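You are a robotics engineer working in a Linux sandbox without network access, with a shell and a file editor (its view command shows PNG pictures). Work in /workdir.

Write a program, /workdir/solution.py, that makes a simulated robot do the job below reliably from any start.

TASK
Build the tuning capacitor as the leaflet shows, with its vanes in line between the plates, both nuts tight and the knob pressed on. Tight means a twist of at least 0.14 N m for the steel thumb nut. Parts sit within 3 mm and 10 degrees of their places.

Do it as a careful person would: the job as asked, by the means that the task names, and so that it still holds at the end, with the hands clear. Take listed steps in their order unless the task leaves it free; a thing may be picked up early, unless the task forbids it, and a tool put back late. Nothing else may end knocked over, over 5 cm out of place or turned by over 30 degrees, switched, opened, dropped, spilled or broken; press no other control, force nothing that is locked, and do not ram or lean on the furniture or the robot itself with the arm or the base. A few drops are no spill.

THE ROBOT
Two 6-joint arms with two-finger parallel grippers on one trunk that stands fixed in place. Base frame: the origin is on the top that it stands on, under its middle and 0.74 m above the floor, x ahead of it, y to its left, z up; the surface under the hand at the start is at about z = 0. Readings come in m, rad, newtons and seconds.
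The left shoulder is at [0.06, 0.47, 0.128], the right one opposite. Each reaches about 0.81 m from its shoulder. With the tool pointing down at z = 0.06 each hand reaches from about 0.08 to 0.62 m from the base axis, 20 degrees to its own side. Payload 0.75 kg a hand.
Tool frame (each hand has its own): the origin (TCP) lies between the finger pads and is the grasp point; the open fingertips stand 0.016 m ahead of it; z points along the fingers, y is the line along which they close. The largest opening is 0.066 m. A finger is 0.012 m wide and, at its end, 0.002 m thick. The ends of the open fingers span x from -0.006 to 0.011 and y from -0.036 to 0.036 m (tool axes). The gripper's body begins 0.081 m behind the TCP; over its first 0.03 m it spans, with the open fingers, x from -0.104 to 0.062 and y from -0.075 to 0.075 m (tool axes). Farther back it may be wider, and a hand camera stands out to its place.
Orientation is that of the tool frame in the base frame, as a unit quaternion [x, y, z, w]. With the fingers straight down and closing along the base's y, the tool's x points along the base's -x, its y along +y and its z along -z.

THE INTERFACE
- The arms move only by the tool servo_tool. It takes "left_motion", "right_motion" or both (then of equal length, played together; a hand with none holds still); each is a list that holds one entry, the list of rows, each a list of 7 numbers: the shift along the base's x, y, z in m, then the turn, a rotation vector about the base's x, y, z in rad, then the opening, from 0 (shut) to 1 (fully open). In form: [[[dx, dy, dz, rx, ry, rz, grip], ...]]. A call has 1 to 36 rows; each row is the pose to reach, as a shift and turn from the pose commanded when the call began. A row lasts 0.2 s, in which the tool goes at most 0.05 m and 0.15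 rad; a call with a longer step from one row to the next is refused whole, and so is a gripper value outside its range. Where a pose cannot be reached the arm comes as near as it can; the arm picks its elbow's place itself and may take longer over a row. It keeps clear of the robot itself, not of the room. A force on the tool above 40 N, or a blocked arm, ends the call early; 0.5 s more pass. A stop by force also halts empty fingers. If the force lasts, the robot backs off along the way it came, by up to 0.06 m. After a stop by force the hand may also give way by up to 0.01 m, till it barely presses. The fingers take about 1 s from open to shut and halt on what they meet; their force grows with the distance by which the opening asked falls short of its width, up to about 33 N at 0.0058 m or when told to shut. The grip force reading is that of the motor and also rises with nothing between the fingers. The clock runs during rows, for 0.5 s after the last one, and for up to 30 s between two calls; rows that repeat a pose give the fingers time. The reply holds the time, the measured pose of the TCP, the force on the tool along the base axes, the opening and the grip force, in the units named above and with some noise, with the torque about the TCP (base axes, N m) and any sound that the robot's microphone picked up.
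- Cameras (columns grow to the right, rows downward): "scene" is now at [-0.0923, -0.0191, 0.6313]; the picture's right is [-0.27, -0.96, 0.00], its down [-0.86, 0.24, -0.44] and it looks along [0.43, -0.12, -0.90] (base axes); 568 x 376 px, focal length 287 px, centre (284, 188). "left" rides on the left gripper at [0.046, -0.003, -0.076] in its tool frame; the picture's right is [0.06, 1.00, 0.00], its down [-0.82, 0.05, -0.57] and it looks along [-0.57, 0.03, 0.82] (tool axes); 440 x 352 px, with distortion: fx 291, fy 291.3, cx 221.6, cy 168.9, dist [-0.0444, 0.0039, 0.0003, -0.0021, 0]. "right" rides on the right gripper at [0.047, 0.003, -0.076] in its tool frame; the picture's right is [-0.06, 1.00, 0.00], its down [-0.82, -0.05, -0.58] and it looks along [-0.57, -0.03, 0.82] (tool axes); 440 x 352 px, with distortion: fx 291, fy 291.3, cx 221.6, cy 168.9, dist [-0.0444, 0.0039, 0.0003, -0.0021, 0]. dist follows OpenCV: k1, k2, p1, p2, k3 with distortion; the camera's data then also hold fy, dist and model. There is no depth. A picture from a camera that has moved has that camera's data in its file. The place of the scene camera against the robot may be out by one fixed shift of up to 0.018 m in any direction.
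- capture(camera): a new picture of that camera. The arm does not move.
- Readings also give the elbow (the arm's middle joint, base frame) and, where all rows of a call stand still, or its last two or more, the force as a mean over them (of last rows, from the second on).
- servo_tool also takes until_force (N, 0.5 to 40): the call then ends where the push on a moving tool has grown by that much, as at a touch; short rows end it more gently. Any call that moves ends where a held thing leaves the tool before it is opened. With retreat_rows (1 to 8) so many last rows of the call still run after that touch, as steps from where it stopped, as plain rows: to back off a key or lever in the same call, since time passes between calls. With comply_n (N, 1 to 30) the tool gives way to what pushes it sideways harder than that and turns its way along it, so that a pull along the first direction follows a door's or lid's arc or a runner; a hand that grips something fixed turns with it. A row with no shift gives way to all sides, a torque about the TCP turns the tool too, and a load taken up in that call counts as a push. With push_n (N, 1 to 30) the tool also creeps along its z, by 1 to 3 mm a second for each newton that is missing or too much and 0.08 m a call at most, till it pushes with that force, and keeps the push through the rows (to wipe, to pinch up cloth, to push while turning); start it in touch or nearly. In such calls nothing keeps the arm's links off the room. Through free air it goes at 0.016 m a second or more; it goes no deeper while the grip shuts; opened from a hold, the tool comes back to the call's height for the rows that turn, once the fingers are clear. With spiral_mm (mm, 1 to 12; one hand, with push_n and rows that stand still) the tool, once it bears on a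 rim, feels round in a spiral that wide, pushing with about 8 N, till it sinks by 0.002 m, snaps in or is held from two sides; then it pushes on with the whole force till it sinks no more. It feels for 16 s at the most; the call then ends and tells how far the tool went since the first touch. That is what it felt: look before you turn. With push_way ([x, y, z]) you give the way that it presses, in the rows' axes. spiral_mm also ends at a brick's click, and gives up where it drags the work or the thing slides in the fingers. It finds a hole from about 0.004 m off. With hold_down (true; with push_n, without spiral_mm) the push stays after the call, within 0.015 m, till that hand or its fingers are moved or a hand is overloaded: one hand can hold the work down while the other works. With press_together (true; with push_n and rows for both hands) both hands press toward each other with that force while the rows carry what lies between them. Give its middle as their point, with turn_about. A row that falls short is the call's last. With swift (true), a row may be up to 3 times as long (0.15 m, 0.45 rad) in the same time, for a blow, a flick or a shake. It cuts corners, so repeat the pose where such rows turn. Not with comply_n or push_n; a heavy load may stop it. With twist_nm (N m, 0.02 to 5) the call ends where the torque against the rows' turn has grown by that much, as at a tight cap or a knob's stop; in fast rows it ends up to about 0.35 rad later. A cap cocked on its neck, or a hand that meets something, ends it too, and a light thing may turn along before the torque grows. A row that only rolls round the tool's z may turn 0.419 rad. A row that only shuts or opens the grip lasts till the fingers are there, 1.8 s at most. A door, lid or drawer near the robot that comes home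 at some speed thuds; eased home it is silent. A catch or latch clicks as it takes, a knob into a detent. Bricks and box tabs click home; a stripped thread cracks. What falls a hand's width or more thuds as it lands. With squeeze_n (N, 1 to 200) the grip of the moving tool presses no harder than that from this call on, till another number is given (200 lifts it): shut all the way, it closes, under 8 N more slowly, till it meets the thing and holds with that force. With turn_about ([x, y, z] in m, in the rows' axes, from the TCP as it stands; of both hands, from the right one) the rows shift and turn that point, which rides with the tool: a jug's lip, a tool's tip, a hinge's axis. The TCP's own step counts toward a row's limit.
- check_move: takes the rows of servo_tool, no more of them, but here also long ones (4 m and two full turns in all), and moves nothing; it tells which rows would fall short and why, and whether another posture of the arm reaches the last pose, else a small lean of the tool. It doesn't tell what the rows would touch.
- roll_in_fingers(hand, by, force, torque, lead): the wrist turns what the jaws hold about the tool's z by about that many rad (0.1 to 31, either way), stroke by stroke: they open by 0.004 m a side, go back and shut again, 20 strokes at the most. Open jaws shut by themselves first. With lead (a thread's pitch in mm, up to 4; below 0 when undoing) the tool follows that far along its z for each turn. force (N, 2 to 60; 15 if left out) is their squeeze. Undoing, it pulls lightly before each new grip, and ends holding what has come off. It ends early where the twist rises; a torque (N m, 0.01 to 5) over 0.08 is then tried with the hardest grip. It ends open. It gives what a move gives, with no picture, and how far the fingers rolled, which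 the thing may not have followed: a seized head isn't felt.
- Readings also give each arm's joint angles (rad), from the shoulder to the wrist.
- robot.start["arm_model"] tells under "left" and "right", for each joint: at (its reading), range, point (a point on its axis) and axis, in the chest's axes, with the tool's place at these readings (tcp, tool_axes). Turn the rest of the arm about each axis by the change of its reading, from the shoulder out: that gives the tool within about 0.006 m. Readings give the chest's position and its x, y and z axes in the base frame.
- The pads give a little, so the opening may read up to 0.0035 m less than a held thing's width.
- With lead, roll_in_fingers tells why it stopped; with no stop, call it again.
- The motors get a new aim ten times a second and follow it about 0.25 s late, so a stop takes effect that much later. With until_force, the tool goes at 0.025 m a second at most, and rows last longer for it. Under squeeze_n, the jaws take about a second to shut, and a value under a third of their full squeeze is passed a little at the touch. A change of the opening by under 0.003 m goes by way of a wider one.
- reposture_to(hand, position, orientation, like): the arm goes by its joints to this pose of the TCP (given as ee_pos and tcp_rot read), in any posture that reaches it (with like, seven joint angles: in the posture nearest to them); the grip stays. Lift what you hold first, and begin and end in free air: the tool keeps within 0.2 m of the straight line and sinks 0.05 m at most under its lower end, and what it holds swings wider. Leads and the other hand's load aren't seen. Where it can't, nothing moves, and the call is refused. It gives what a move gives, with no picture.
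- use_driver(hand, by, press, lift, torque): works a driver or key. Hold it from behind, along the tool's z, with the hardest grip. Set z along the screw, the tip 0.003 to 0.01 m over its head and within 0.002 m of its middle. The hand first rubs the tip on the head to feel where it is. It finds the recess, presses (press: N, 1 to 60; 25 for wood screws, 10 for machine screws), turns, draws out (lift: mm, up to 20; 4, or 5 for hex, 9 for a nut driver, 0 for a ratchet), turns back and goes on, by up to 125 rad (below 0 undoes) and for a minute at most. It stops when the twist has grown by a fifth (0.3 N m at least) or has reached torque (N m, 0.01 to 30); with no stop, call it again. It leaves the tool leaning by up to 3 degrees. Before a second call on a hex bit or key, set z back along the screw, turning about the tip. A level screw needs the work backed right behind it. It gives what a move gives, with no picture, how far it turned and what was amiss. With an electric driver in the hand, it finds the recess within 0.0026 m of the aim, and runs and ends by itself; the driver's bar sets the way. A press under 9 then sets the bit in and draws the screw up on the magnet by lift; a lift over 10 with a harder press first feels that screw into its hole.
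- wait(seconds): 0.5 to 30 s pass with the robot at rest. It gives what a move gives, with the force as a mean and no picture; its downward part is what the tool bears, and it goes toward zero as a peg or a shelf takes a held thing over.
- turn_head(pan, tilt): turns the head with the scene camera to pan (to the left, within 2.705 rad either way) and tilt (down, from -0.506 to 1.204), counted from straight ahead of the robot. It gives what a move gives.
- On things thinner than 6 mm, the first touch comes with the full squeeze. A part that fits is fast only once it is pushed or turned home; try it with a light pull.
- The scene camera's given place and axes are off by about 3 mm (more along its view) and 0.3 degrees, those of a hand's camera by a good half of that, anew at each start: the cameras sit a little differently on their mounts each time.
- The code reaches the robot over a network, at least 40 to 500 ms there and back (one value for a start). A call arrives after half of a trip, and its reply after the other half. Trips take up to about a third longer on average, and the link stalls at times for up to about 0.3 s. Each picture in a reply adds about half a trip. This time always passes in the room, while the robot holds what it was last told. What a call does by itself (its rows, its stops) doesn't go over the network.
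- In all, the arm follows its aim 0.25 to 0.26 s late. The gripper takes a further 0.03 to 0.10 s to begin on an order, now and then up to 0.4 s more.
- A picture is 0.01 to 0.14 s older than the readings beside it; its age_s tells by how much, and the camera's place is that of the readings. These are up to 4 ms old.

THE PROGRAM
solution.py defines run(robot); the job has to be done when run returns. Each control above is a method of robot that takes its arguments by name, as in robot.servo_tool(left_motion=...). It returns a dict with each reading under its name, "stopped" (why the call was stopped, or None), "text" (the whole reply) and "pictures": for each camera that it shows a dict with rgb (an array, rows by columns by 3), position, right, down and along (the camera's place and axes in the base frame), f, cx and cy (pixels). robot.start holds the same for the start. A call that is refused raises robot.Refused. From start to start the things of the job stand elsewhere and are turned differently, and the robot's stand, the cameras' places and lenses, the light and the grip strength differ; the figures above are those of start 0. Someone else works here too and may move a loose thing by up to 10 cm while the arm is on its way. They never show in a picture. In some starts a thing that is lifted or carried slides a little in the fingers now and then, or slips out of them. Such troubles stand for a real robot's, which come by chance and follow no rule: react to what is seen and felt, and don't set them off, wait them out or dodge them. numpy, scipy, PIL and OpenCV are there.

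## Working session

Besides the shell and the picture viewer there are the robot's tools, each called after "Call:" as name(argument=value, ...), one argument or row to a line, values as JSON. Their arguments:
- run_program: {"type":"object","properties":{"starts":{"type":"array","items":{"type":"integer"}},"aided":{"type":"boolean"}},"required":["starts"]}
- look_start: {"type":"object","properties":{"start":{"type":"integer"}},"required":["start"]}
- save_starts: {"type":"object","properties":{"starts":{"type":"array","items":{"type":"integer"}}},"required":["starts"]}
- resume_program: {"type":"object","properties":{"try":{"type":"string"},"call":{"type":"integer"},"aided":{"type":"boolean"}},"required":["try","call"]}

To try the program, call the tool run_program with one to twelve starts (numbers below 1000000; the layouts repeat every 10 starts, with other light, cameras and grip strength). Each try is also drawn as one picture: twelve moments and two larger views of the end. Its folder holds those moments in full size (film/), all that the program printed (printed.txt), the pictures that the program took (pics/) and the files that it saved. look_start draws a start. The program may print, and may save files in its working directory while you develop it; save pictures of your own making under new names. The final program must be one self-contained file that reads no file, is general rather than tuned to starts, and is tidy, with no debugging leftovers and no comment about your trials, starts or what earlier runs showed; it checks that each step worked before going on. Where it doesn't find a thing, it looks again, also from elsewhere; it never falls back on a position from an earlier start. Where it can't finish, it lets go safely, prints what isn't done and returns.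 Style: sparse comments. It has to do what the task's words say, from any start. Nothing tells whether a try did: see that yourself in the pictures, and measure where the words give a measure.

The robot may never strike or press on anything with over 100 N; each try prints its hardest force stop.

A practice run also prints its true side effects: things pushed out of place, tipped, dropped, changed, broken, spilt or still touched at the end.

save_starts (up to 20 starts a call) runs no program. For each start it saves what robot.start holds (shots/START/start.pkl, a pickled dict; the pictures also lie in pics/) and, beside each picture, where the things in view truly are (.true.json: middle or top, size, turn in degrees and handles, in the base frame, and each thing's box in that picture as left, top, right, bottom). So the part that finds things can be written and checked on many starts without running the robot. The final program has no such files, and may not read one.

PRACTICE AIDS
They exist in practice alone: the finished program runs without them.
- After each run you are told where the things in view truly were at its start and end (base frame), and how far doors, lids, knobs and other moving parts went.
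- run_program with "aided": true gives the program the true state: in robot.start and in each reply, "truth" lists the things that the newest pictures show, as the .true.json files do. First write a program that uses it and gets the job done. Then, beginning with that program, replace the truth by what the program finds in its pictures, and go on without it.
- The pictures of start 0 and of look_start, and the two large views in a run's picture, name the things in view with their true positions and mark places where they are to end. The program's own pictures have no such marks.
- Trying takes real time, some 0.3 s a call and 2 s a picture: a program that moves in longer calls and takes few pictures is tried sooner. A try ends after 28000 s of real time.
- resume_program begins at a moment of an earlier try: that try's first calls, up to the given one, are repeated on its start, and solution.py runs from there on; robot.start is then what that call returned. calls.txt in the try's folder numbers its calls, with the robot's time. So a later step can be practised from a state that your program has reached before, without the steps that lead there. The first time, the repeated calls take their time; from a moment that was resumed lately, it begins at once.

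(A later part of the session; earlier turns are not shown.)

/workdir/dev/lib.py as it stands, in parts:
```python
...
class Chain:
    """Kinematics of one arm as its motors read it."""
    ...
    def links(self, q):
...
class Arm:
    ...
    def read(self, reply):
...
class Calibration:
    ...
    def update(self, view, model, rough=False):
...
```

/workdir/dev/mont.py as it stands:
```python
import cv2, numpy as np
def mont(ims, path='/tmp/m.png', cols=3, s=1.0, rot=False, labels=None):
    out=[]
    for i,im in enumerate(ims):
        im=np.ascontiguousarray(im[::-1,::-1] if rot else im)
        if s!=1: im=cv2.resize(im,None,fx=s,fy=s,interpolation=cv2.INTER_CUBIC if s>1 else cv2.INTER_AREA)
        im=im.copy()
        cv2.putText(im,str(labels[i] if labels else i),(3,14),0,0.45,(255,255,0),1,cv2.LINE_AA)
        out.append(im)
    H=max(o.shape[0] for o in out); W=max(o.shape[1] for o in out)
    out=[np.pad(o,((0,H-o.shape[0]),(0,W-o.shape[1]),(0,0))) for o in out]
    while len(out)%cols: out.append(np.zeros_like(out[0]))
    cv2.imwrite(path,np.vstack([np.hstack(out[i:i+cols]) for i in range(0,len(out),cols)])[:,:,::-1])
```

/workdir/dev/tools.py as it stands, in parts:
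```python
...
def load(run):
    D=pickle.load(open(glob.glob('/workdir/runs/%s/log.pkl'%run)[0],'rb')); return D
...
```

View /workdir/runs/011_start4/film.png

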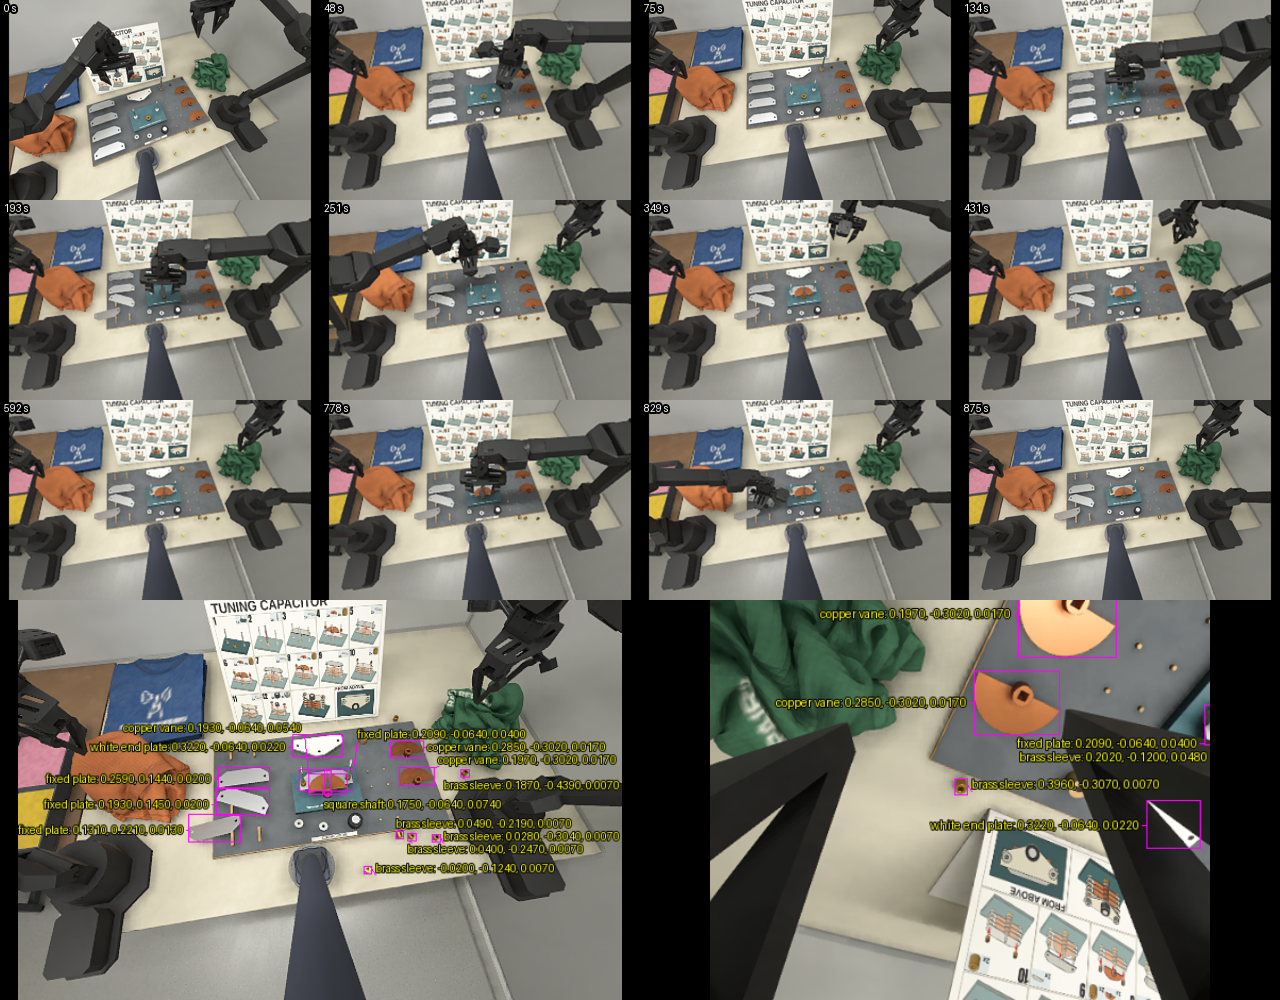

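```bash
cd /workdir && awk '/STEP 1 plate/,/STEP 2 /' runs/011_start4/printed.txt | grep -v 'servo_tool \[' | grep -v 'check right\|check left' | cut -c1-230 | head -40
```

```text
[70 147s] STEP 1 plate
[70 147s] CHECKPOINT 70
[75 156s]   approach v23 left [ 88.11 145.41  19.06] ('plate', np.float32(1.0), array([ 89.34, 145.63,  18.4 ]), 0)
[79 161s]   refine v24 0.91 n140 [ 89.33 146.46  17.83] by [-0.02  0.82 -0.57  2.12  1.1   0.35]
[81 163s]   refine v25 0.97 n140 [ 89.41 146.27  17.89] by [ 0.09 -0.18  0.06  1.65  0.31  0.18]
[82 165s]    settle n=0 miss 0.56 dz -0.0
[83 166s]    settle n=0 miss 0.41 dz 0.6
[84 168s]    jaws 41.8 force 33.1
[85 168s]   held v26 0.93 w41.8 at [-33.64  -6.23  16.69] by [ 0.17  0.27 -0.03 -0.54 -1.56 -3.14] in foot [-97.86 209.13   8.86]
the plate slipped out of the fingers
[87 172s]    jaws 49.3 force 0.0
[92 181s]   cal v27 True 0.97 n250 cost 3.8 top moved [-0.02  0.27 -0.01]
[92 181s]   INSPECT v27 0.37 n89 None
[95 186s]   cal v28 True 0.96 n296 cost 0.5 top moved [ 0.11  0.04 -0.01]
[95 186s]   INSPECT v28 0.37 n94 None
[98 192s]   cal v29 True 0.91 n284 cost 0.4 top moved [ 0.03 -0.03  0.08]
[98 192s]   INSPECT v29 0.38 n86 None
[101 196s]   cal v30 True 0.96 n279 cost 0.3 top moved [-0.05 -0.01  0.01]
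[101 196s]   INSPECT v30 0.43 n80 None
[103 201s] survey plate(183,145,1.00) plate(247,144,1.00) plate(327,144,1.00) end plate(325,-63,1.00) vane(85,-301,0.96) vane(173,-301,0.94) vane(260,-301,0.91) knob(90,-118,0.98) sleeve(389,-306,0.90) sleeve(352,-340,0.90) sleeve
[107 230s]   approach v32 left [327.5  144.03  19.02] ('plate', np.float32(1.0), array([330.  , 144.68,  18.4 ]), 0)
[111 234s]   refine v33 0.96 n140 [329.2  144.81  18.05] by [-0.79  0.14 -0.35  0.7   1.95  1.48]
[113 236s]   refine v34 0.98 n140 [329.21 144.96  18.21] by [0.   0.15 0.16 0.68 0.45 0.74]
[115 239s]    settle n=1 miss 0.73 dz -1.2
[116 241s]    settle n=0 miss 0.92 dz -0.1
[117 242s]    jaws 42.0 force 33.5
[118 242s]   held v35 0.92 w42.0 at [-34.26  -6.05  15.72] by [ -0.17   0.45   0.09   0.61  -1.86 -11.58] in foot [141.95 208.31   9.18]
[129 251s]   held v36 0.78 w42.0 at [-34.15  -6.08  15.79] by [ 0.11 -0.03  0.06  0.35  0.43  2.52] in foot [ 37.61  10.49 150.25]
[129 251s]   cal v36 True 0.89 n157 cost 1.0 top moved [ 0.05 -0.07  0.03]
[131 254s]   held v37 0.79 w42.0 at [-34.3   -6.    15.88] by [-0.16  0.08  0.09 -0.21  0.28 -0.62] in foot [ 11.11   0.89 125.82]
[131 254s]   cal v37 True 0.87 n96 cost 0.2 top moved [ 0.04 -0.03  0.07]
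[131 254s]   hover left end 30.2 yaw -91 q [ 1.25  0.51  1.1   0.09  1.43 -0.29]
[133 257s]    settle n=2 miss 0.37 dz -0.8
[134 258s]    move z 128.8 miss [-0.1   0.75 -1.   -0.58  1.76 -0.68] F [ 1.3 -4.4  4.2]
[135 258s]   held v38 0.70 w42.0 at [-34.29  -5.96  15.88] by [ 0.01  0.05  0.    0.68 -1.61 -2.01] in foot [ 10.82   0.93 106.54]
[136 261s]    move z 116.8 miss [ 0.53  0.27  0.91 -2.46 -1.3   3.14] F [ 0.8 -1.   5.3]
[137 261s]   held v39 0.77 w42.0 at [-34.29  -5.98  15.89] by [ 0.   -0.02  0.01  0.9  -0.78 -0.18] in foot [11.5   0.07 95.46]
[138 263s]    move z 106.2 miss [-0.01 -0.13  4.33 -3.44 -0.79  2.57] F [ 1.4 -0.4  6.2]
[139 263s]   held v40 0.76 w42.0 at [-34.28  -6.04  15.89] by [ 0.01 -0.06  0.    0.7  -0.12  0.56] in foot [11.11 -0.19 84.4 ]
[140 265s]    move z 91.6 miss [-0.02  1.31  3.73 -5.98 -3.14  2.66] F [ 1.6 -0.9  4.3]
```

```bash
cd /workdir && grep -n 'slipped' -B14 -A30 runs/011_start2/printed.txt | grep -v 'check right\|check left' | cut -c1-200 | head -60
```

```text
196-[320 431s]    jaws 48.5 force 0.0
197-[324 436s]   cal v88 True 0.90 n213 cost 1.0 top moved [ 0.07  0.1  -0.02]
198-[324 436s]   INSPECT v88 1.00 n106 [-0.13 -0.01  0.07  6.57  2.9  -0.85]
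199-[324 436s] STEP 6 vane
200-[324 436s] CHECKPOINT 324
201-[329 445s]   approach v89 right [ 182.12 -306.66    8.93] ('vane', np.float32(0.89), array([ 178.97, -304.55,    8.86]), -1)
202-[333 449s]   refine v90 0.86 n96 [ 179.71 -305.36   10.02] by [ 0.75 -0.8   1.17  0.59 -1.98 -1.89]
203-[335 451s]   refine v91 0.86 n94 [ 179.81 -305.44    9.88] by [ 0.1  -0.08 -0.15  0.42 -1.19 -1.3 ]
204-[338 456s]    settle n=2 miss 0.10 dz -0.3
205-[339 457s]    settle n=0 miss 0.37 dz 0.8
206-[340 458s]    jaws 18.7 force 32.6
207-[341 458s]   held v92 0.88 w18.7 at [ 2.15  0.01 21.86] by [ 0.27  0.01 -0.22  0.4  -3.75  1.05] in foot [ -12.59 -237.41    0.76]
208-[342 461s] !! servo_tool stopped in row 9 (right hand): the held thing left the tool; the commanded pose is now the measured one []
209-[342 461s]    move z 166.5 miss [  0.6    2.    -7.58  12.34 -11.6   -2.75] F [ 1.8 -0.4  5.8]
210:the vane slipped out of the fingers
211-[343 463s]    jaws 26.1 force 0.1
212-[347 468s]   cal v93 True 0.95 n188 cost 0.8 top moved [ 0.05 -0.04 -0.09]
213-[347 468s]   INSPECT v93 0.27 n85 None
214-[350 472s]   cal v94 True 0.93 n250 cost 4.1 top moved [-0.29  0.05  0.1 ]
215-[350 472s]   INSPECT v94 0.34 n68 None
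216-[353 479s]   cal v95 True 0.86 n218 cost 1.6 top moved [0.1  0.13 0.01]
217-[353 479s]   INSPECT v95 0.41 n76 None
218-[356 483s]   cal v96 True 0.86 n235 cost 1.3 top moved [ 0.12  0.09 -0.04]
219-[356 483s]   INSPECT v96 0.34 n78 None
220-[358 489s] survey plate(257,139,1.00) plate(337,139,1.00) end plate(335,-68,1.00) vane(93,-305,0.87) vane(147,-321,0.87) knob(98,-122,0.96) sleeve(89,-171,0.90) sleeve(47,-290,0.90) sleeve(47,-212
221-[362 522s]   approach v98 right [  93.12 -305.74    9.06] ('vane', np.float32(0.83), array([  91.72, -304.18,    8.85]), -1)
222-[366 527s]   refine v99 0.82 n95 [  91.98 -304.4     9.7 ] by [ 0.26 -0.21  0.85  0.89 -1.84  1.58]
223-[368 529s]   refine v100 0.82 n95 [  92.24 -304.53    9.64] by [ 0.26 -0.13 -0.06  0.75 -1.87  0.69]
224-[369 531s]    settle n=0 miss 0.59 dz -0.1
225-[370 532s]    settle n=0 miss 0.94 dz -0.1
226-[371 533s]    jaws 18.5 force 33.2
227-[372 533s]   held v101 0.88 w18.5 at [ 1.7   0.09 21.04] by [-0.3   0.09  0.01  0.58 -2.73 -3.01] in foot [-100.45 -237.75    0.27]
228-[383 541s]   held v102 0.90 w18.5 at [ 1.76  0.14 21.05] by [ 0.06  0.05  0.01 -0.29  0.82 -0.21] in foot [ 10.32  12.21 144.82]
229-[383 541s]   cal v102 True 0.88 n159 cost 1.0 top moved [-0.07  0.13 -0.04]
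230-[385 544s]   held v103 0.92 w18.5 at [ 1.78  0.12 21.06] by [ 0.02 -0.02  0.01 -0.83  0.82 -1.02] in foot [-16.37   1.09 130.06]
231-[385 544s]   cal v103 True 0.82 n107 cost 1.9 top moved [ 0.08 -0.12 -0.09]
232-[385 544s]   hover right end 54.2 yaw -1 q [1.29 0.25 1.48 0.   1.44 1.33]
233-[389 549s]    settle n=4 miss 0.34 dz 0.2
234-[390 551s]    move z 150.0 miss [ 0.44  0.37  1.91  2.32  0.47 -3.46] F [0.2 1.6 4.3]
235-[391 551s]   held v104 0.90 w18.5 at [ 1.77  0.12 21.06] by [-0.01 -0.    0.01 -0.3   0.16  0.25] in foot [-16.59   0.38 119.65]
236-[392 553s]    move z 126.6 miss [ 0.8  -0.29  0.43  3.72 -6.35 -0.05] F [0.5 1.1 5.4]
237-[393 553s]   held v105 0.74 w18.5 at [ 1.76  0.11 21.09] by [-0.01 -0.01  0.03  0.45 -0.07 -0.63] in foot [-16.14   0.02  95.99]
238-[394 555s]    move z 115.5 miss [-0.43 -1.16 -0.63 -0.3   1.37  2.05] F [-2.7 -8.1 -1.6]
239-[395 555s]   held v106 0.72 w18.5 at [ 1.79  0.12 21.11] by [ 0.03  0.01  0.01  0.24 -0.76 -3.86] in foot [-17.54  -0.88  84.92]
240-[396 557s]    move z 106.0 miss [-0.11 -0.32 -0.13  1.19 -0.02  1.75] F [0.6 1.3 4.8]
```

```bash
cd /workdir && grep -n 'no sleeve could' -B45 runs/011_start3/printed.txt | grep -v 'check right\|check left\|settle\|cal v' | cut -c1-170 | head -48; grep 'survey' runs/011_start3/printed.txt | cut -c1-420 | head -3
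```

```text
445-[716 926s]   held v188 0.93 w41.9 at [-34.75  -6.26  16.51] by [-0.09  0.03 -0.02  1.79  1.55  0.73] in foot [ 11.84  -0.86 110.49]
446-[717 928s]    move z 117.4 miss [-0.18 -0.06  0.77 -4.57 -2.98 -0.94] F [ 1.7 -5.3  4.8]
447-[718 928s]   held v189 0.85 w41.9 at [-34.68  -6.28  16.48] by [ 0.07 -0.02 -0.03  1.54 -0.15 -1.92] in foot [10.83 -0.17 94.8 ]
448-[719 930s]    move z 105.5 miss [-0.54 -0.07  1.67 -5.62 -2.15  0.93] F [ 1.9 -4.3  5.9]
449-[720 930s]   held v190 0.87 w41.9 at [-34.68  -6.28  16.45] by [ 0.   -0.01 -0.03  1.45 -0.05  0.71] in foot [10.84 -0.17 83.11]
450-[721 932s]    jaws 48.5 force 0.1
452-[725 937s]   INSPECT v191 0.98 n105 [-0.25 -0.23 -0.31  6.29  3.97 -2.22]
453-[725 937s] STEP 14 sleeve
454-[725 937s] CHECKPOINT 725
455-[728 943s]    move z 255.6 miss [ 0.85  0.26  5.57  1.19 -3.82 -0.92] F [ 9.9 -6.   6.1]
456-[730 948s]   approach v192 right [  19.   -180.92    0.  ] ('sleeve', np.float32(0.9), array([  18.96, -180.37,   -0.88]), 0)
457-[734 954s]   refine v193 0.80 n71 [  18.83 -180.23   -0.78] by [-0.13  0.14  0.1  -1.06 -0.06 -0.  ]
458-[736 956s]   refine v194 0.61 n71 [  19.18 -180.32   -0.72] by [ 0.36 -0.09  0.06 -0.38 -0.13  0.  ]
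461-[741 963s]    jaws 13.0 force 33.1
462-[742 963s]   held v195 0.63 w13.0 at [ 2.25 -0.12 19.2 ] by [-0.06 -0.12  0.02 -2.23 -0.94  0.  ] in foot [-174.75 -118.47  -10.11]
463-[753 972s]   held v196 0.54 w13.0 at [ 2.39  0.37 19.23] by [ 0.13  0.49  0.03  3.37 -0.82  0.01] in foot [-15.63  44.66 142.44]
465-[755 974s]   held v197 0.53 w13.0 at [ 2.32  0.39 19.23] by [-0.06  0.02  0.    1.44  0.56  0.  ] in foot [ 10.84  55.42 124.78]
467-[755 974s]   hover right end 82.9 yaw -1 q [ 1.29  0.46  1.18 -0.05  1.5   1.28]
469-[760 982s]    move z 137.0 miss [-0.14  0.2   0.57  1.13  1.27 -0.3 ] F [0.4 1.  5. ]
470-[761 982s]   held v198 0.50 w13.0 at [ 2.27 -0.05 19.23] by [-0.06 -0.44 -0.   -1.63  2.65 -0.01] in foot [ 11.12  55.58 108.62]
471-[762 984s]    move z 115.2 miss [ 0.11  0.37  0.84  3.09 -3.15 -3.63] F [1.3 2.4 4.7]
472-[763 984s]   held v199 0.51 w13.0 at [ 2.31  0.05 19.24] by [ 0.04  0.1   0.01  0.98  1.24 -0.01] in foot [10.93 56.19 86.45]
473-[764 986s]    move z 111.9 miss [-0.08  0.72  0.59  1.72 -2.33 -2.81] F [0.5 1.9 5.1]
474-[765 986s]   held v200 0.80 w13.0 at [ 1.67 -0.08 21.23] by [-0.64 -0.13  1.99  2.9  46.34 -0.06] in foot [11.76 56.2  81.98]
475-[766 987s]    jaws 19.6 force 0.0
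477-[770 992s]   INSPECT v201 0.84 n44 [-0.08  0.03 -1.16 -7.65 -5.8   0.  ]
478-[770 992s] STEP 15 sleeve
479-[770 992s] CHECKPOINT 770
480-[775 1003s]   approach v202 right [ 387.21 -254.91    0.  ] ('sleeve', np.float32(0.89), array([ 375.86, -251.96,    0.26]), 0)
481-[776 1006s]    jaws 23.3 force 0.1
482-[779 1014s] survey end plate(335,-65,1.00) knob(99,-118,1.00) sleeve(387,-254,0.90) nut(108,-5,1.00) nut(99,-53,1.00) nut(474,-207,0.86)
483-[783 1026s]   approach v204 right [ 387.91 -254.73    0.  ] ('sleeve', np.float32(0.88), array([ 375.38, -252.06,    0.17]), 0)
484-[784 1028s]    jaws 23.5 force 0.2
485-[787 1036s] survey end plate(335,-65,1.00) knob(99,-118,1.00) sleeve(387,-254,0.90) nut(108,-5,1.00) nut(99,-53,1.00) nut(474,-207,0.86)
486-[791 1053s]   approach v206 right [ 387.56 -254.48    0.  ] ('sleeve', np.float32(0.88), array([ 375.5 , -252.06,    0.22]), 0)
487-[792 1056s]    jaws 23.1 force 0.0
488-[800 1071s]   approach v208 right [ 379.06 -251.89    8.58] ('sleeve', np.float32(0.86), array([ 376.21, -250.33,    0.39]), 0)
489-[801 1073s]    jaws 23.2 force 0.1
490:no sleeve could be picked up
492-[808 1085s]   INSPECT v210 0.23 n57 None
494-[811 1090s]   INSPECT v211 0.15 n57 None
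496-[814 1096s]   INSPECT v212 0.24 n73 None
498-[817 1099s]   INSPECT v213 0.25 n72 None
499-[819 1104s] survey end plate(335,-65,1.00) knob(99,-118,1.00) sleeve(387,-254,0.90) nut(108,-5,1.00) nut(99,-53,1.00) nut(474,-207,0.86)
500-[823 1119s]   approach v215 right [ 387.54 -254.54    0.  ] ('sleeve', np.float32(0.89), array([ 375.82, -252.11,    0.25]), 0)
501-[824 1121s]    jaws 22.9 force 0.0
502-[827 1130s] survey end plate(335,-65,1.00) knob(99,-118,1.00) sleeve(387,-254,0.90) nut(108,-5,1.00) nut(99,-53,1.00) nut(504,102,0.90) nut(474,-206,0.86)
503-[831 1143s]   approach v217 right [ 387.62 -254.39    0.  ] ('sleeve', np.float32(0.89), array([ 375.94, -251.74,    0.22]), 0)
[29 73s] survey plate(98,144,1.00) plate(178,143,1.00) plate(338,141,1.00) plate(258,142,1.00) end plate(335,-66,1.00) vane(267,-302,0.98) vane(92,-301,0.97) vane(179,-302,0.96) knob(98,-118,1.00) shaft(332,-197,0.90) sleeve(387,-254,0.90) sleeve(374,-157,0.90) sleeve(325,-222,0.90) sleeve(237,-384,0.90) sleeve(175,40,0.90) sleeve(109,-210,0.90) sleeve(18,-180,0.90) sleeve(-26,100,0.90) nut(108,-5,1.00) nut(99,-53,1.
[779 1014s] survey end plate(335,-65,1.00) knob(99,-118,1.00) sleeve(387,-254,0.90) nut(108,-5,1.00) nut(99,-53,1.00) nut(474,-207,0.86)
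[787 1036s] survey end plate(335,-65,1.00) knob(99,-118,1.00) sleeve(387,-254,0.90) nut(108,-5,1.00) nut(99,-53,1.00) nut(474,-207,0.86)
```

```bash
cd /workdir && grep -n 'blocked' -B8 -A2 runs/011_start8/printed.txt | cut -c1-220 | head -14; grep 'survey' runs/011_start8/printed.txt | cut -c1-520 | head -1
```

```text
381-[594 987s] check right hand would fall short: row 10, 11, 12, 13, 14, 15, 16, 17, 18, 19, 20, 21, 22, 23 (row 10: the arm would
382-[595 987s] check right hand would fall short: row 10, 11, 12, 13, 14, 15, 16, 17, 18, 19, 20, 21, 22, 23 (row 10: the arm would
383-[596 987s] check right hand would fall short: row 9, 10, 11, 12, 13, 14, 15, 16, 17, 18, 19, 20, 21, 22, 23, 24, 25, 26 (row 9:
384-[597 987s] check right hand would fall short: row 11, 12, 13, 14, 15, 16, 17, 18, 19, 20, 21, 22, 23, 24, 25, 26, 27, 28, 29 (r
385-[598 987s] check right hand would fall short: row 12, 13, 14, 15, 16, 17, 18, 19, 20, 21, 22, 23, 24, 25, 26, 27, 28, 29, 30 (r
386-[599 987s] check right hand would fall short: row 13, 14, 15, 16, 17, 18, 19, 20, 21, 22, 23, 24, 25, 26, 27 (row 13: the arm w
387-[600 987s] check right hand would fall short: row 14, 15, 16, 17, 18, 19, 20, 21, 22, 23, 24, 25, 26, 27, 28, 29 (row 14: the a
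388-[601 987s] check right hand would fall short: row 15, 16, 17, 18, 19, 20, 21, 22, 23, 24, 25, 26, 27, 28, 29, 30 (row 15: the a
389:[605 1007s] !! servo_tool stopped in row 10 (right hand): the arm was blocked (upper arm on something outside); the commanded pose is now the measured one []
390-[605 1007s]    move z 216.2 miss [159.22 -46.56  47.68   3.45   0.97 -45.85] F [ 1.7 -1.6 -5. ]
391:the right arm was stopped: stopped in row 10 (right hand): the arm was blocked (upper arm on something outside); the commanded pose is now the measured one
392-[608 1011s]   cal v163 True 0.93 n126 cost 0.3 top moved [0.06 0.02 0.06]
393-[608 1011s]   INSPECT v163 0.31 n72 None
--
[29 84s] survey plate(92,145,1.00) plate(172,145,1.00) plate(252,145,1.00) plate(332,145,1.00) end plate(331,-61,1.00) vane(109,-295,0.99) vane(266,-300,0.97) vane(178,-299,0.90) knob(95,-117,1.00) shaft(328,-193,0.90) sleeve(319,-223,0.90) sleeve(305,52,0.90) sleeve(271,50,0.90) sleeve(176,47,0.90) sleeve(133,-169,0.90) sleeve(124,56,0.90) sleeve(-8,-282,0.90) sleeve(-5,-74,0.90) nut(94,7,1.00) nut(95,-51,1.00) nut(443,-235,0.86)
```

```bash
cd /workdir && cat dev/tools.py | head -80; cat dev/show.py; python3 - <<'E'
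import pickle, numpy as np
np.set_printoptions(precision=3, suppress=True, linewidth=200)
L=pickle.load(open('runs/011_start8/log.pkl','rb'))
for m in L['moves']:
    if m['call']==605:
        print(m['q0'], m['q'], m['path'][-1], len(m['path'])); print(m['path'][::2])
for r in L['raw']:
    if r['call']==605: print(r['r'])
E
grep -n 'check' runs/011_start8/printed.txt | tail -1
```

```text
import sys,pickle,glob,os; sys.path.insert(0,'/workdir/dev')
exec(''.join(open(f).read() for f in sorted(glob.glob('/workdir/src/*.py'))))
from mont import mont
np.set_printoptions(precision=2,suppress=True,linewidth=190)
def draw(v,model,T,s=2,im=None,col=(255,0,255)):
    if im is None:
        im=(255*(v.rgb/255.)**0.75).astype(np.uint8)
        im=cv2.resize(im,None,fx=s,fy=s,interpolation=cv2.INTER_CUBIC)
    E=shown_edges(model,T); uv,n,ok=across(v,T,E)
    for p in uv[ok]: cv2.circle(im,tuple(int(x) for x in np.rint((p+0.5)*s-0.5)),1 if s>2 else 0,col,-1)
    return im
def view_of(d):
    T=d['T']
    v=View(dict(rgb=cv2.imdecode(d['png'],1),f=d['f'][0],fy=d['f'][1],cx=d['c'][0]+.5,cy=d['c'][1]+.5,dist=d['dist'],right=T[:3,0],down=T[:3,1],along=T[:3,2],position=T[:3,3]))
    v.__dict__.update({k:d[k] for k in d if k not in('png','f','c','dist','T')})
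    if 'hand' in d and d['hand'] is not None:
        for hull in Fingers(d['width']).hulls(): v.hide(act(d['hand'],hull),3)
    return v
def load(run):
    D=pickle.load(open(glob.glob('/workdir/runs/%s/log.pkl'%run)[0],'rb')); return D
def rect(v,T,a,b,s=5,grid=10):
    xs,ys=np.meshgrid(np.arange(-a,a,1/s),np.arange(b,-b,-1/s))
    uv=v.project(act(T,np.stack([xs,ys,0*xs],-1)*MM))
    im=(255*(v.sample(uv).clip(0,255)/255.)**.7).astype(np.uint8)
    for k in range(-int(a//grid),int(a//grid)+1):
        for j in range(-int(b//grid),int(b//grid)+1):
            cv2.circle(im,(int((k*grid+a)*s),int((b-j*grid)*s)),2 if k==0 or j==0 else 1,(0,255,0),-1)
    return im
def bundle(make,p0,views,Tws,sig=None,its=(5,3,2,1.5,1.5,1.5),loc=None,show=True):
    """views: list of lists (one per world pose)."""
    names=list(p0); p=np.array([p0[k] for k in names],float); p00=p.copy()
    sig=np.array([(sig or {}).get(k,1.0) for k in names])
    loc=np.sqrt(np.diag(spread(.25,.25,.15,.15) if loc is None else loc))
    flat=[(g,v) for g,vs in enumerate(views) for v in vs]
    Tws=list(Tws); dl=np.zeros((len(flat),6)); n=len(p); G=len(Tws); N=n+6*G+6*len(flat)
    for reach in its:
        M=make(**dict(zip(names,p))); Ms=[make(**dict(zip(names,p+1e-3*e))) for e in np.eye(n)]
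        H=np.zeros((N,N)); b=np.zeros(N); res=[]
        for k,(g,v) in enumerate(flat):
            T=inv(v.T)@Tws[g]@exp6(dl[k]); eye=inv(T)[:3,3]
            A=M.edges(eye); on=A[:,6]>0; uv,nr,ok=across(v,T,A); on&=ok
            if on.sum()<5: continue
            f,w=find_edges(v,uv[on],nr[on],reach); r=((f-uv[on])*nr[on]).sum(1)
            J=np.zeros((on.sum(),N))
            for i,m in enumerate(Ms):
                B=m.edges(eye)
                if len(B)==len(A): J[:,i]=((v.px(act(T,B[on,:3]))-uv[on])*nr[on]).sum(1)/1e-3
            for i,d in enumerate(np.eye(6)*1e-5):
                J[:,n+6*g+i]=J[:,n+6*G+6*k+i]=((v.px(act(T@exp6(d),A[on,:3]))-uv[on])*nr[on]).sum(1)/1e-5
            u=w/(1+(r/max(.35,reach/4))**2)/.4
            H+=(J.T*u)@J; b+=J.T@(u*r); res.append((w*(abs(r)<.8)).mean())
        W=np.r_[sig**-2,np.tile(np.r_[[.02]*3,.003,.003,.1]**-2,G),np.tile(loc**-2,len(flat))]
        b-=W*np.r_[p-p00,np.zeros(6*G),dl.ravel()]; H+=np.diag(W)
        x=np.linalg.solve(H,b); p+=x[:n]; dl+=x[n+6*G:].reshape(-1,6)
        Tws=[T@exp6(x[n+6*g:n+6*g+6]) for g,T in enumerate(Tws)]
    sd=np.sqrt(np.diag(np.linalg.inv(H)))[:n]
    if show:
        print(' '.join('%s=%.2f(%.2f)'%t for t in zip(names,p,sd))); print('scores',np.array(res)); print('poses',[log6(T)*1e3 for T in Tws]); print('local rms',dl.std(0)*1e3)
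    M=make(**dict(zip(names,p)))
    return M,[(v,inv(v.T)@Tws[g]@exp6(dl[k])) for k,(g,v) in enumerate(flat)]
def crop(v,M,T,s=4,half=60):
    im=draw(v,M,T,s); c=v.px(act(T,M.corners())).mean(0)
    im=np.pad(im,((half*s,half*s),(half*s,half*s),(0,0))); x,y=(c.clip(0,[v.w,v.h])*s).astype(int)
    return im[y:y+2*half*s,x:x+2*half*s]
def show(run,ids,s=1.5,cols=3,marks=True):
    D=load(run) if isinstance(run,str) else run; ims=[]
    for i in ids:
        d=D['views'][i]; im=(255*(cv2.imdecode(d['png'],1)/255.)**.8).astype(np.uint8)
        im=cv2.resize(im,None,fx=s,fy=s,interpolation=cv2.INTER_CUBIC)
        for F in d['fits'] if marks else ():
            for p in F['uv']: cv2.circle(im,tuple(int(x) for x in np.rint((p+.5)*s-.5)),0 if s<2.5 else 1,(255,0,255) if F['label']=='held' else (0,255,0),-1)
        cv2.putText(im,'v%d %s'%(i,d['tag']),(5,16),0,.55,(255,255,0),1); ims.append(im)
    h=max(i.shape[0] for i in ims); w=max(i.shape[1] for i in ims)
    ims=[np.pad(i,((0,h-i.shape[0]),(0,w-i.shape[1]),(0,0))) for i in ims]; ims+=[ims[0]*0]*(-len(ims)%cols)
    cv2.imwrite('/tmp/m.png',np.vstack([np.hstack(ims[k:k+cols]) for k in range(0,len(ims),cols)])[...,::-1])
exec(open('/workdir/dev/tools.py').read())
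a=sys.argv; show(a[1],[int(x) for x in a[2].split(',')],float(a[3]) if len(a)>3 else 1.2,int(a[4]) if len(a)>4 else 3, len(a)<6)
[ 0.489 -0.552  1.998 -0.03   1.695 -0.019] [ 1.131 -0.76   2.232 -0.031  1.675  0.639] [ 2.12  -0.524  2.26  -0.032  1.414  1.582] 19
[[ 0.524 -0.574  2.022 -0.03   1.694  0.015]
 [ 0.688 -0.658  2.107 -0.03   1.694  0.175]
 [ 0.902 -0.724  2.177 -0.03   1.691  0.385]
 [ 1.16  -0.762  2.232 -0.031  1.675  0.639]
 [ 1.437 -0.764  2.269 -0.031  1.641  0.912]
 [ 1.694 -0.727  2.289 -0.031  1.586  1.165]
 [ 1.905 -0.657  2.289 -0.032  1.516  1.373]
 [ 2.069 -0.563  2.271 -0.032  1.442  1.533]
 [ 2.12  -0.524  2.26  -0.032  1.414  1.582]
 [ 2.12  -0.524  2.26  -0.032  1.414  1.582]]
{'stopped': 'stopped in row 10 (right hand): the arm was blocked (upper arm on something outside); the commanded pose is now the measured one', 't': 1007.4, 'left_ee_pos': [0.2275, 0.3746, 0.2545], 'left_tcp_rot': [0.238, 0.971, -0.023, 0.002], 'left_wrist_force': [1.3, 0.6, 1.5], 'left_torque': [-0.12, 0.05, 0.01], 'left_grip_width': 0.0658, 'left_gripper_force': 0.0, 'left_joint angles': [0.473, -0.557, 0.0, 1.993, 0.044, 1.689, -0.003], 'left_elbow': [-0.0379, 0.5197, 0.4142], 'right_ee_pos': [0.1228, -0.3512, 0.2164], 'right_tcp_rot': [-0.243, 0.97, -0.012, 0.011], 'right_wrist_force': [1.7, -1.6, -5.0], 'right_torque': [0.12, 0.02, -0.02], 'right_grip_width': 0.0656, 'right_gripper_force': 0.1, 'right_joint angles': [1.131, -0.761, 0.0, 2.232, -0.031, 1.676, 0.639], 'right_elbow': [-0.0079, -0.615, 0.3871], "right joints allow a turn about the tool's z of": [2.269, -3.665], 'the right upper arm leant on something, up to 70 N': '', 'chest position': [0.0, -0.0001, 0.1281], 'chest axes': [[1.0, 0.0, 0.0], [0.0, 1.0, 0.0001], [0.0, -0.0001, 1.0]], 'head pan, tilt': [-0.152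, 1.15], 'hardest press of base, trunk or arm so far': '70 N', 'stops so far': 1, 'stopped in row 10 (right hand)': 'the arm was blocked (upper arm on something outside); the commanded pose is now the measured one'}
585:    DEV['tag'] = seat.kind.name; say('STEP', 20 - len(self.todo), seat.kind.name); checkpoint(self); f(self, seat); dump()
```

```bash
cd /workdir && python3 dev/show.py 011_start3 202,208 1.4 2
```

```text
(no output)
```

View /tmp/m.png

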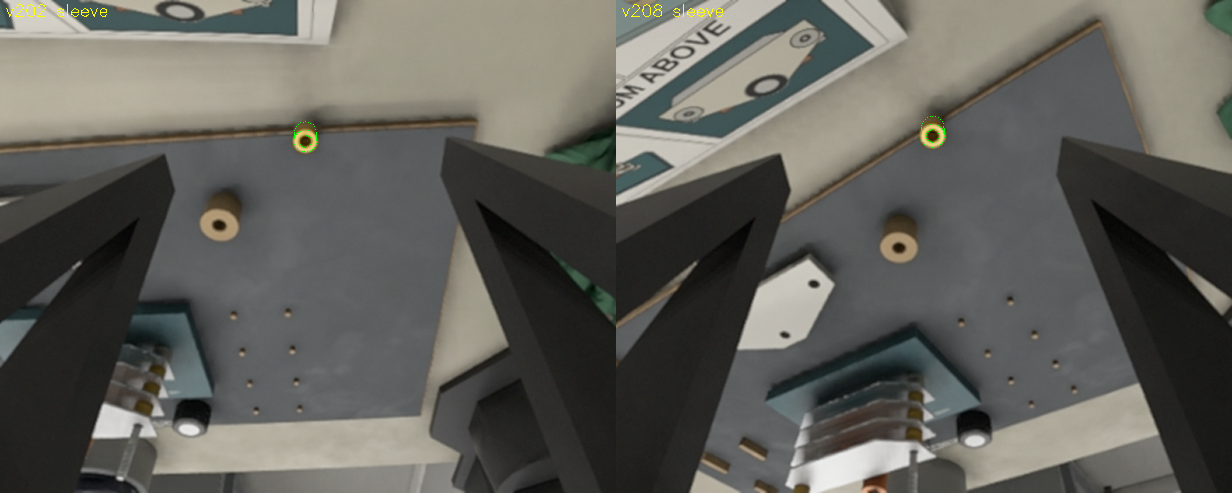

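```bash
cd /workdir && python3 - <<'E'
import pickle, numpy as np, glob
np.set_printoptions(precision=3, suppress=True, linewidth=200)
exec(open('dev/tools.py').read())
np.set_printoptions(precision=3, suppress=True, linewidth=200)
for s in range(10):
    L=pickle.load(open('runs/011_start%d/log.pkl'%s,'rb'))
    st=pickle.loads(list(L['states'].values())[0])
    out=[]
    for d in st['arms']:
        c=Chain.__new__(Chain); c.__dict__.update(d['chain'])
        E=np.array([c.links(q)[2][2] for m in L['moves'] if m['side']==d['side'] for q in m['path']])
        k=np.argmax(np.abs(E[:,1])); out+= [d['side'],c.points[1],E[k],E[:,0].min().round(3)]
    print(s,*out, [ (r['call'],k) for r in L['raw'] for k in r['r'] if 'leant' in k][:2], L['raw'][-1]['r'].get('hardest press of base, trunk or arm so far'))
E
ls runs/011_start8 runs/011_start8/film; ls shots/8 shots/8/pics; python3 -c "
import json;d=json.load(open('/workdir/shots/8/pics/000_scene.true.json'));print([ (t.get('name'),t.get('middle'),t.get('size')) for t in (d if isinstance(d,list) else d.get('things',d))][-8:])"
```

```text
0 left [0.06  0.47  0.128] [0.002 0.552 0.417] -0.034 right [ 0.06  -0.47   0.128] [ 0.025 -0.61   0.398] -0.073 [] None
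1 left [0.06  0.47  0.128] [0.007 0.553 0.417] -0.034 right [ 0.06  -0.47   0.128] [ 0.025 -0.609  0.398] -0.051 [] None
2 left [0.06  0.47  0.128] [0.002 0.555 0.416] -0.034 right [ 0.06  -0.47   0.128] [-0.019 -0.61   0.388] -0.043 [] None
3 left [0.06  0.47  0.128] [0.08  0.671 0.358] -0.035 right [ 0.06  -0.47   0.128] [ 0.028 -0.611  0.398] -0.06 [] None
4 left [0.06  0.47  0.128] [0.009 0.557 0.417] -0.038 right [ 0.06  -0.47   0.128] [ 0.034 -0.614  0.397] -0.039 [] None
5 left [0.06  0.47  0.128] [-0.001  0.555  0.415] -0.034 right [ 0.06  -0.47   0.128] [ 0.028 -0.603  0.401] -0.033 [] None
6 left [0.06  0.47  0.128] [-0.002  0.554  0.415] -0.036 right [ 0.06  -0.47   0.128] [ 0.034 -0.613  0.397] -0.041 [] None
7 left [0.06  0.47  0.128] [0.004 0.567 0.413] -0.038 right [ 0.06  -0.47   0.128] [ 0.028 -0.608  0.4  ] -0.082 [] None
8 left [0.06  0.47  0.128] [0.011 0.563 0.415] -0.038 right [ 0.06  -0.47   0.128] [ 0.037 -0.634  0.385] -0.046 [(605, 'the right upper arm leant on something, up to 70 N'), (607, 'the right upper arm leant on something, up to 29 N')] 80 N
9 left [0.06  0.47  0.128] [-0.     0.557  0.415] -0.037 right [ 0.06  -0.47   0.128] [ 0.032 -0.614  0.396] -0.04 [] None
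runs/011_start8:
calls.txt
film
film.png
log.pkl
pics
printed.txt
solution.py

runs/011_start8/film:
00_0s.png
01_50s.png
02_105s.png
03_168s.png
04_263s.png
05_407s.png
06_561s.png
07_772s.png
08_961s.png
09_1151s.png
10_1298s.png
11_1473s.png
shots/8:
pics
start.pkl

shots/8/pics:
000_left.json
000_left.png
000_left.true.json
000_right.json
000_right.png
000_right.true.json
000_scene.json
000_scene.png
000_scene.true.json
[('copper vane', None, [0.091, 0.056, 0.016]), ('white end plate', None, [0.136, 0.058, 0.006]), ('steel thumb nut', None, [0.022, 0.022, 0.014]), ('steel thumb nut', None, [0.022, 0.022, 0.014]), ('tuning knob', None, [0.036, 0.036, 0.023]), ('capacitor leaflet', None, [0.42, 0.193, 0.265]), ('grey work board', None, [0.58, 0.32, 0.031]), ('capacitor foot', None, [0.17, 0.11, 0.115])]
```

View /workdir/runs/011_start8/film/09_1151s.png

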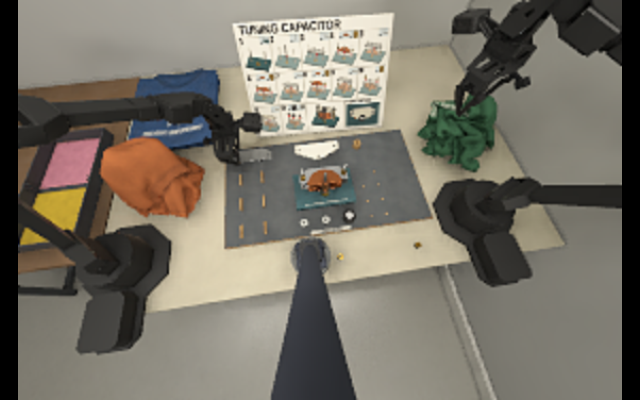

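```bash
cd /workdir && sed -n 575,593p runs/011_start8/printed.txt | cut -c1-100 | head -3; python3 - <<'E'
exec(open('/workdir/dev/tools.py').read())
np.set_printoptions(precision=3, suppress=True, linewidth=200)
L=load('011_start8')
st=pickle.loads(list(L['states'].values())[0])
d=st['arms'][1]; c=Chain.__new__(Chain); c.__dict__.update(d['chain'])
for r in L['raw']:
    ks=[k for k in r['r'] if 'leant' in k]
    if ks: print(r['call'],ks,r['r']['right_elbow'],r['r']['right_joint angles'])
# most outward elbows in other runs, by x
pts=[]
for s in range(10):
    if s==8: continue
    L=load('011_start%d'%s)
    pts+=[(*c.links(q)[2][2],q[1],q[0]) for m in L['moves'] if m['side']=='right' for q in m['path']]
pts=np.array(pts)
for x in np.arange(-.09,.1,.02):
    p=pts[abs(pts[:,0]-x)<.01]
    if len(p): print(round(x,2),p[np.argmin(p[:,1])], 'minJ2',p[:,3].min().round(2))
E
```

```text
  File "solution.py", line 1774, in run
    h = Builder(robot); h.prepare(); h.build()
                                     ~~~~~~~^^
605 ['the right upper arm leant on something, up to 70 N'] [-0.0079, -0.615, 0.3871] [1.131, -0.761, 0.0, 2.232, -0.031, 1.676, 0.639]
607 ['the right upper arm leant on something, up to 29 N'] [0.0779, -0.4189, 0.4282] [1.292, -0.021, 0.0, 1.808, -0.037, 1.377, 0.799]
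724 ['the right upper arm leant on something, up to 57 N'] [-0.0098, -0.6163, 0.3878] [1.14, -0.757, 0.0, 2.234, -0.021, 1.679, 0.644]
726 ['the right upper arm leant on something, up to 18 N'] [0.0919, -0.3179, 0.3913] [1.361, 0.332, 0.0, 1.328, -0.035, 1.492, 0.866]
758 ['the right upper arm leant on something, up to 80 N'] [-0.0069, -0.6157, 0.387] [1.145, -0.757, 0.0, 2.236, -0.024, 1.679, 0.675]
760 ['the right upper arm leant on something, up to 16 N'] [0.0916, -0.3197, 0.3934] [1.365, 0.332, 0.0, 1.325, -0.038, 1.492, 0.899]
787 ['the right upper arm leant on something, up to 81 N'] [-0.007, -0.618, 0.3861] [1.143, -0.757, 0.0, 2.236, -0.024, 1.677, 0.646]
789 ['the right upper arm leant on something, up to 16 N'] [0.0941, -0.3185, 0.391] [1.361, 0.332, 0.0, 1.328, -0.038, 1.492, 0.855]
821 ['the right upper arm leant on something, up to 68 N'] [-0.0082, -0.62, 0.388] [1.14, -0.757, 0.0, 2.232, -0.021, 1.682, 0.646]
823 ['the right upper arm leant on something, up to 17 N'] [0.0942, -0.3199, 0.3921] [1.361, 0.326, 0.0, 1.335, -0.035, 1.492, 0.869]
855 ['the right upper arm leant on something, up to 59 N'] [-0.0069, -0.6194, 0.386] [1.145, -0.757, 0.0, 2.236, -0.028, 1.679, 0.649]
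857 ['the right upper arm leant on something, up to 28 N'] [0.0915, -0.3173, 0.3887] [1.361, 0.332, 0.0, 1.328, -0.035, 1.497, 0.867]
-0.09 [-0.082 -0.489  0.398 -0.682  0.132] minJ2 -0.68
-0.07 [-0.061 -0.521  0.404 -0.639  0.403] minJ2 -0.67
-0.05 [-0.044 -0.568  0.399 -0.681  0.759] minJ2 -0.68
-0.03 [-0.023 -0.607  0.388 -0.748  1.025] minJ2 -0.75
-0.01 [-0.02  -0.611  0.388 -0.752  1.055] minJ2 -0.75
0.01 [ 0.019 -0.613  0.395 -0.704  1.294] minJ2 -0.71
0.03 [ 0.031 -0.614  0.397 -0.696  1.374] minJ2 -0.7
0.05 [ 0.043 -0.612  0.398 -0.684  1.452] minJ2 -0.68
0.07 [ 0.063 -0.603  0.403 -0.647  1.597] minJ2 -0.65
0.09 [ 0.096 -0.595  0.405 -0.634  1.851] minJ2 -0.63
```

```bash
cd /workdir && awk '/STEP 18 nut/,0' runs/011_start6/printed.txt | grep -v 'servo_tool \[\|cal v' | cut -c1-170 | head -24; echo; echo START7; awk '/STEP 18 nut/,0' runs/011_start7/printed.txt | grep -v 'servo_tool \[\|cal v\|check right' | cut -c1-170 | head -16;  grep -c 'check right' runs/011_start7/printed.txt; grep -n 'RELAY\|relayed\|no room' runs/011_start[0-9]/printed.txt | cut -c1-120 | grep -v start4
```

```text
[994 1265s] STEP 18 nut
[994 1265s] CHECKPOINT 994
[998 1272s]   approach v238 right [ 97.82 -52.73   8.91] ('nut', np.float32(0.87), array([ 97.72, -52.45,   9.29]), 0)
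[1002 1276s]   refine v239 0.97 n63 [ 97.64 -53.07   7.87] by [-0.08 -0.61 -1.42 -0.06 -0.74  0.  ]
[1004 1278s]   refine v240 0.90 n63 [ 97.58 -53.07   7.43] by [-0.05 -0.   -0.45 -0.15 -0.42  0.  ]
[1005 1280s]    settle n=0 miss 0.18 dz 0.7
[1006 1282s]    settle n=0 miss 0.96 dz -0.2
[1007 1283s]    jaws 0.1 force 25.8
[1008 1285s]    jaws 30.8 force 0.0
[1014 1299s]   approach v241 right [ 493.18 -161.82    0.51] ('lying nut', np.float32(0.61), array([ 497.98, -193.4 ,    0.11]), -179)
[1017 1305s]    move z 48.4 miss [  3.65  -0.91   6.93  14.46 -15.27   3.35] F [-0.5  1.   9.2]
[1018 1305s]   refine v242 0.39 n63 [ 497.98 -193.4     0.11] by [ 0.  0.  0. -0.  0.  0.]
[1019 1307s]    jaws 31.1 force 0.2
[1020 1309s]    move z 158.9 miss [ -0.75   1.13 -10.06 -13.43  21.43  -1.37] F [-0.1 -0.9 -8.4]
[1024 1324s]    move z 162.4 miss [-1.22 -2.78 -6.08  7.33 17.75 -4.02] F [ 4.6 -3.   1.2]
[1025 1324s]   approach v243 left [490.83 149.21   0.23] ('lying nut', np.float32(0.65), array([506.85, 176.16,   0.04]), 82)
[1026 1326s]    jaws 30.7 force 0.0
the left arm cannot reach [0.52 0.17 0.17]
[1027 1328s]    jaws 36.8 force 0.1
Traceback (most recent call last):
  File "solution.py", line 1601, in install
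    arm = self.pick(seat)
  File "solution.py", line 1421, in pick
    self.let_go(choice[0] if choice else arm, self.opening(seat.kind))

START7
[1149 1465s] STEP 18 nut
[1149 1465s] CHECKPOINT 1149
[1154 1476s]   approach v253 right [ 458.9  -229.49   -0.01] ('lying nut', np.float32(0.67), array([ 452.02, -240.14,    0.33]), 93)
[1157 1482s]    move z 50.8 miss [  2.43   1.78   9.1    5.22 -18.46  -7.67] F [-1.1  7.1 18.7]
[1158 1482s]   refine v254 0.00 n63 [ 452.02 -240.14    0.33] by [ 0.  0.  0.  0. -0.  0.]
[1159 1483s]    jaws 30.8 force 0.1
[1160 1486s]    move z 158.4 miss [ -0.36  -1.07 -10.35  -6.46  21.37  10.12] F [-1.1 -0.9 -7.4]
[1162 1490s] survey knob(107,-130,0.95) nut(160,73,1.00) nut(350,-204,1.00)
[1166 1498s]   approach v256 right [ 350.32 -204.53    9.18] ('lying nut', np.float32(0.6), array([ 377.17, -179.39,    0.08]), -1)
[1170 1503s]   refine v257 0.34 n29 [ 377.17 -179.39    0.08] by [0. 0. 0. 0. 0. 0.]
[1171 1504s]    jaws 30.9 force 0.1
[1176 1514s]   approach v258 right [160.29  73.38   8.94] ('nut', np.float32(0.9), array([155.24,  84.1 ,   7.91]), 0)
[1177 1514s] check left hand would fall short: row 9, 10, 11, 12, 13, 14, 15, 16, 17, 18, 19 (row 9: the arm would meet the other
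[1178 1514s] check left hand would fall short: row 10, 11, 12, 13, 14, 15, 16, 17, 18, 19, 20, 21, 22 (row 10: the arm would meet
[1179 1514s] check left hand would fall short: row 10, 11, 12, 13, 14, 15, 16, 17, 18, 19 (row 10: the arm would meet the other a
[1180 1514s] check left hand would fall short: row 11, 12, 13, 14, 15, 16, 17, 18, 19, 20, 21, 22, 23, 24 (row 11: the arm would 
169
runs/011_start1/printed.txt:418:[700 1068s]   RELAY right lying sleeve lean 0
runs/011_start1/printed.txt:422:[707 1082s]   relayed to [ 281.64 -194.26    9.  ]
runs/011_start1/printed.txt:430:[722 1108s]   RELAY right lying sleeve lean -22
runs/011_start1/printed.txt:434:[730 1129s]   relayed to [ 281.64 -194.26    9.  ]
runs/011_start5/printed.txt:455:[740 830s]   RELAY right lying sleeve lean -35
runs/011_start5/printed.txt:459:[748 848s]   relayed to [ 115.92 -266.94    9.  ]
runs/011_start6/printed.txt:373:[626 776s]   RELAY right lying sleeve lean -35
runs/011_start6/printed.txt:377:[635 798s]   relayed to [ 341.88 -239.85    9.  ]
runs/011_start7/printed.txt:349:[598 738s]   RELAY right lying sleeve lean -22
runs/011_start7/printed.txt:353:[607 760s]   relayed to [ 295.6  -224.12    9.  ]
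runs/011_start7/printed.txt:465:[805 1003s]   RELAY left sleeve lean 0
runs/011_start7/printed.txt:469:[817 1028s]   relayed to [162.27  61.66   9.  ]
runs/011_start7/printed.txt:503:[860 1057s]   RELAY left sleeve lean 0
runs/011_start7/printed.txt:528:there is no room to set the sleeve down
runs/011_start7/printed.txt:784:[1274 1612s]   RELAY left nut lean 0
runs/011_start7/printed.txt:816:there is no room to set the nut down
runs/011_start7/printed.txt:907:[1475 1869s]   RELAY left nut lean 0
runs/011_start7/printed.txt:908:there is no room to set the nut down
runs/011_start7/printed.txt:987:[1631 2122s]   RELAY left nut lean 0
runs/011_start7/printed.txt:1004:[1653 2146s]   relayed to [327.05  15.7    9.  ]
runs/011_start7/printed.txt:1036:[1695 2184s]   RELAY left nut lean 0
runs/011_start7/printed.txt:1067:[1740 2235s]   relayed to [101.95   2.04   9.  ]
```

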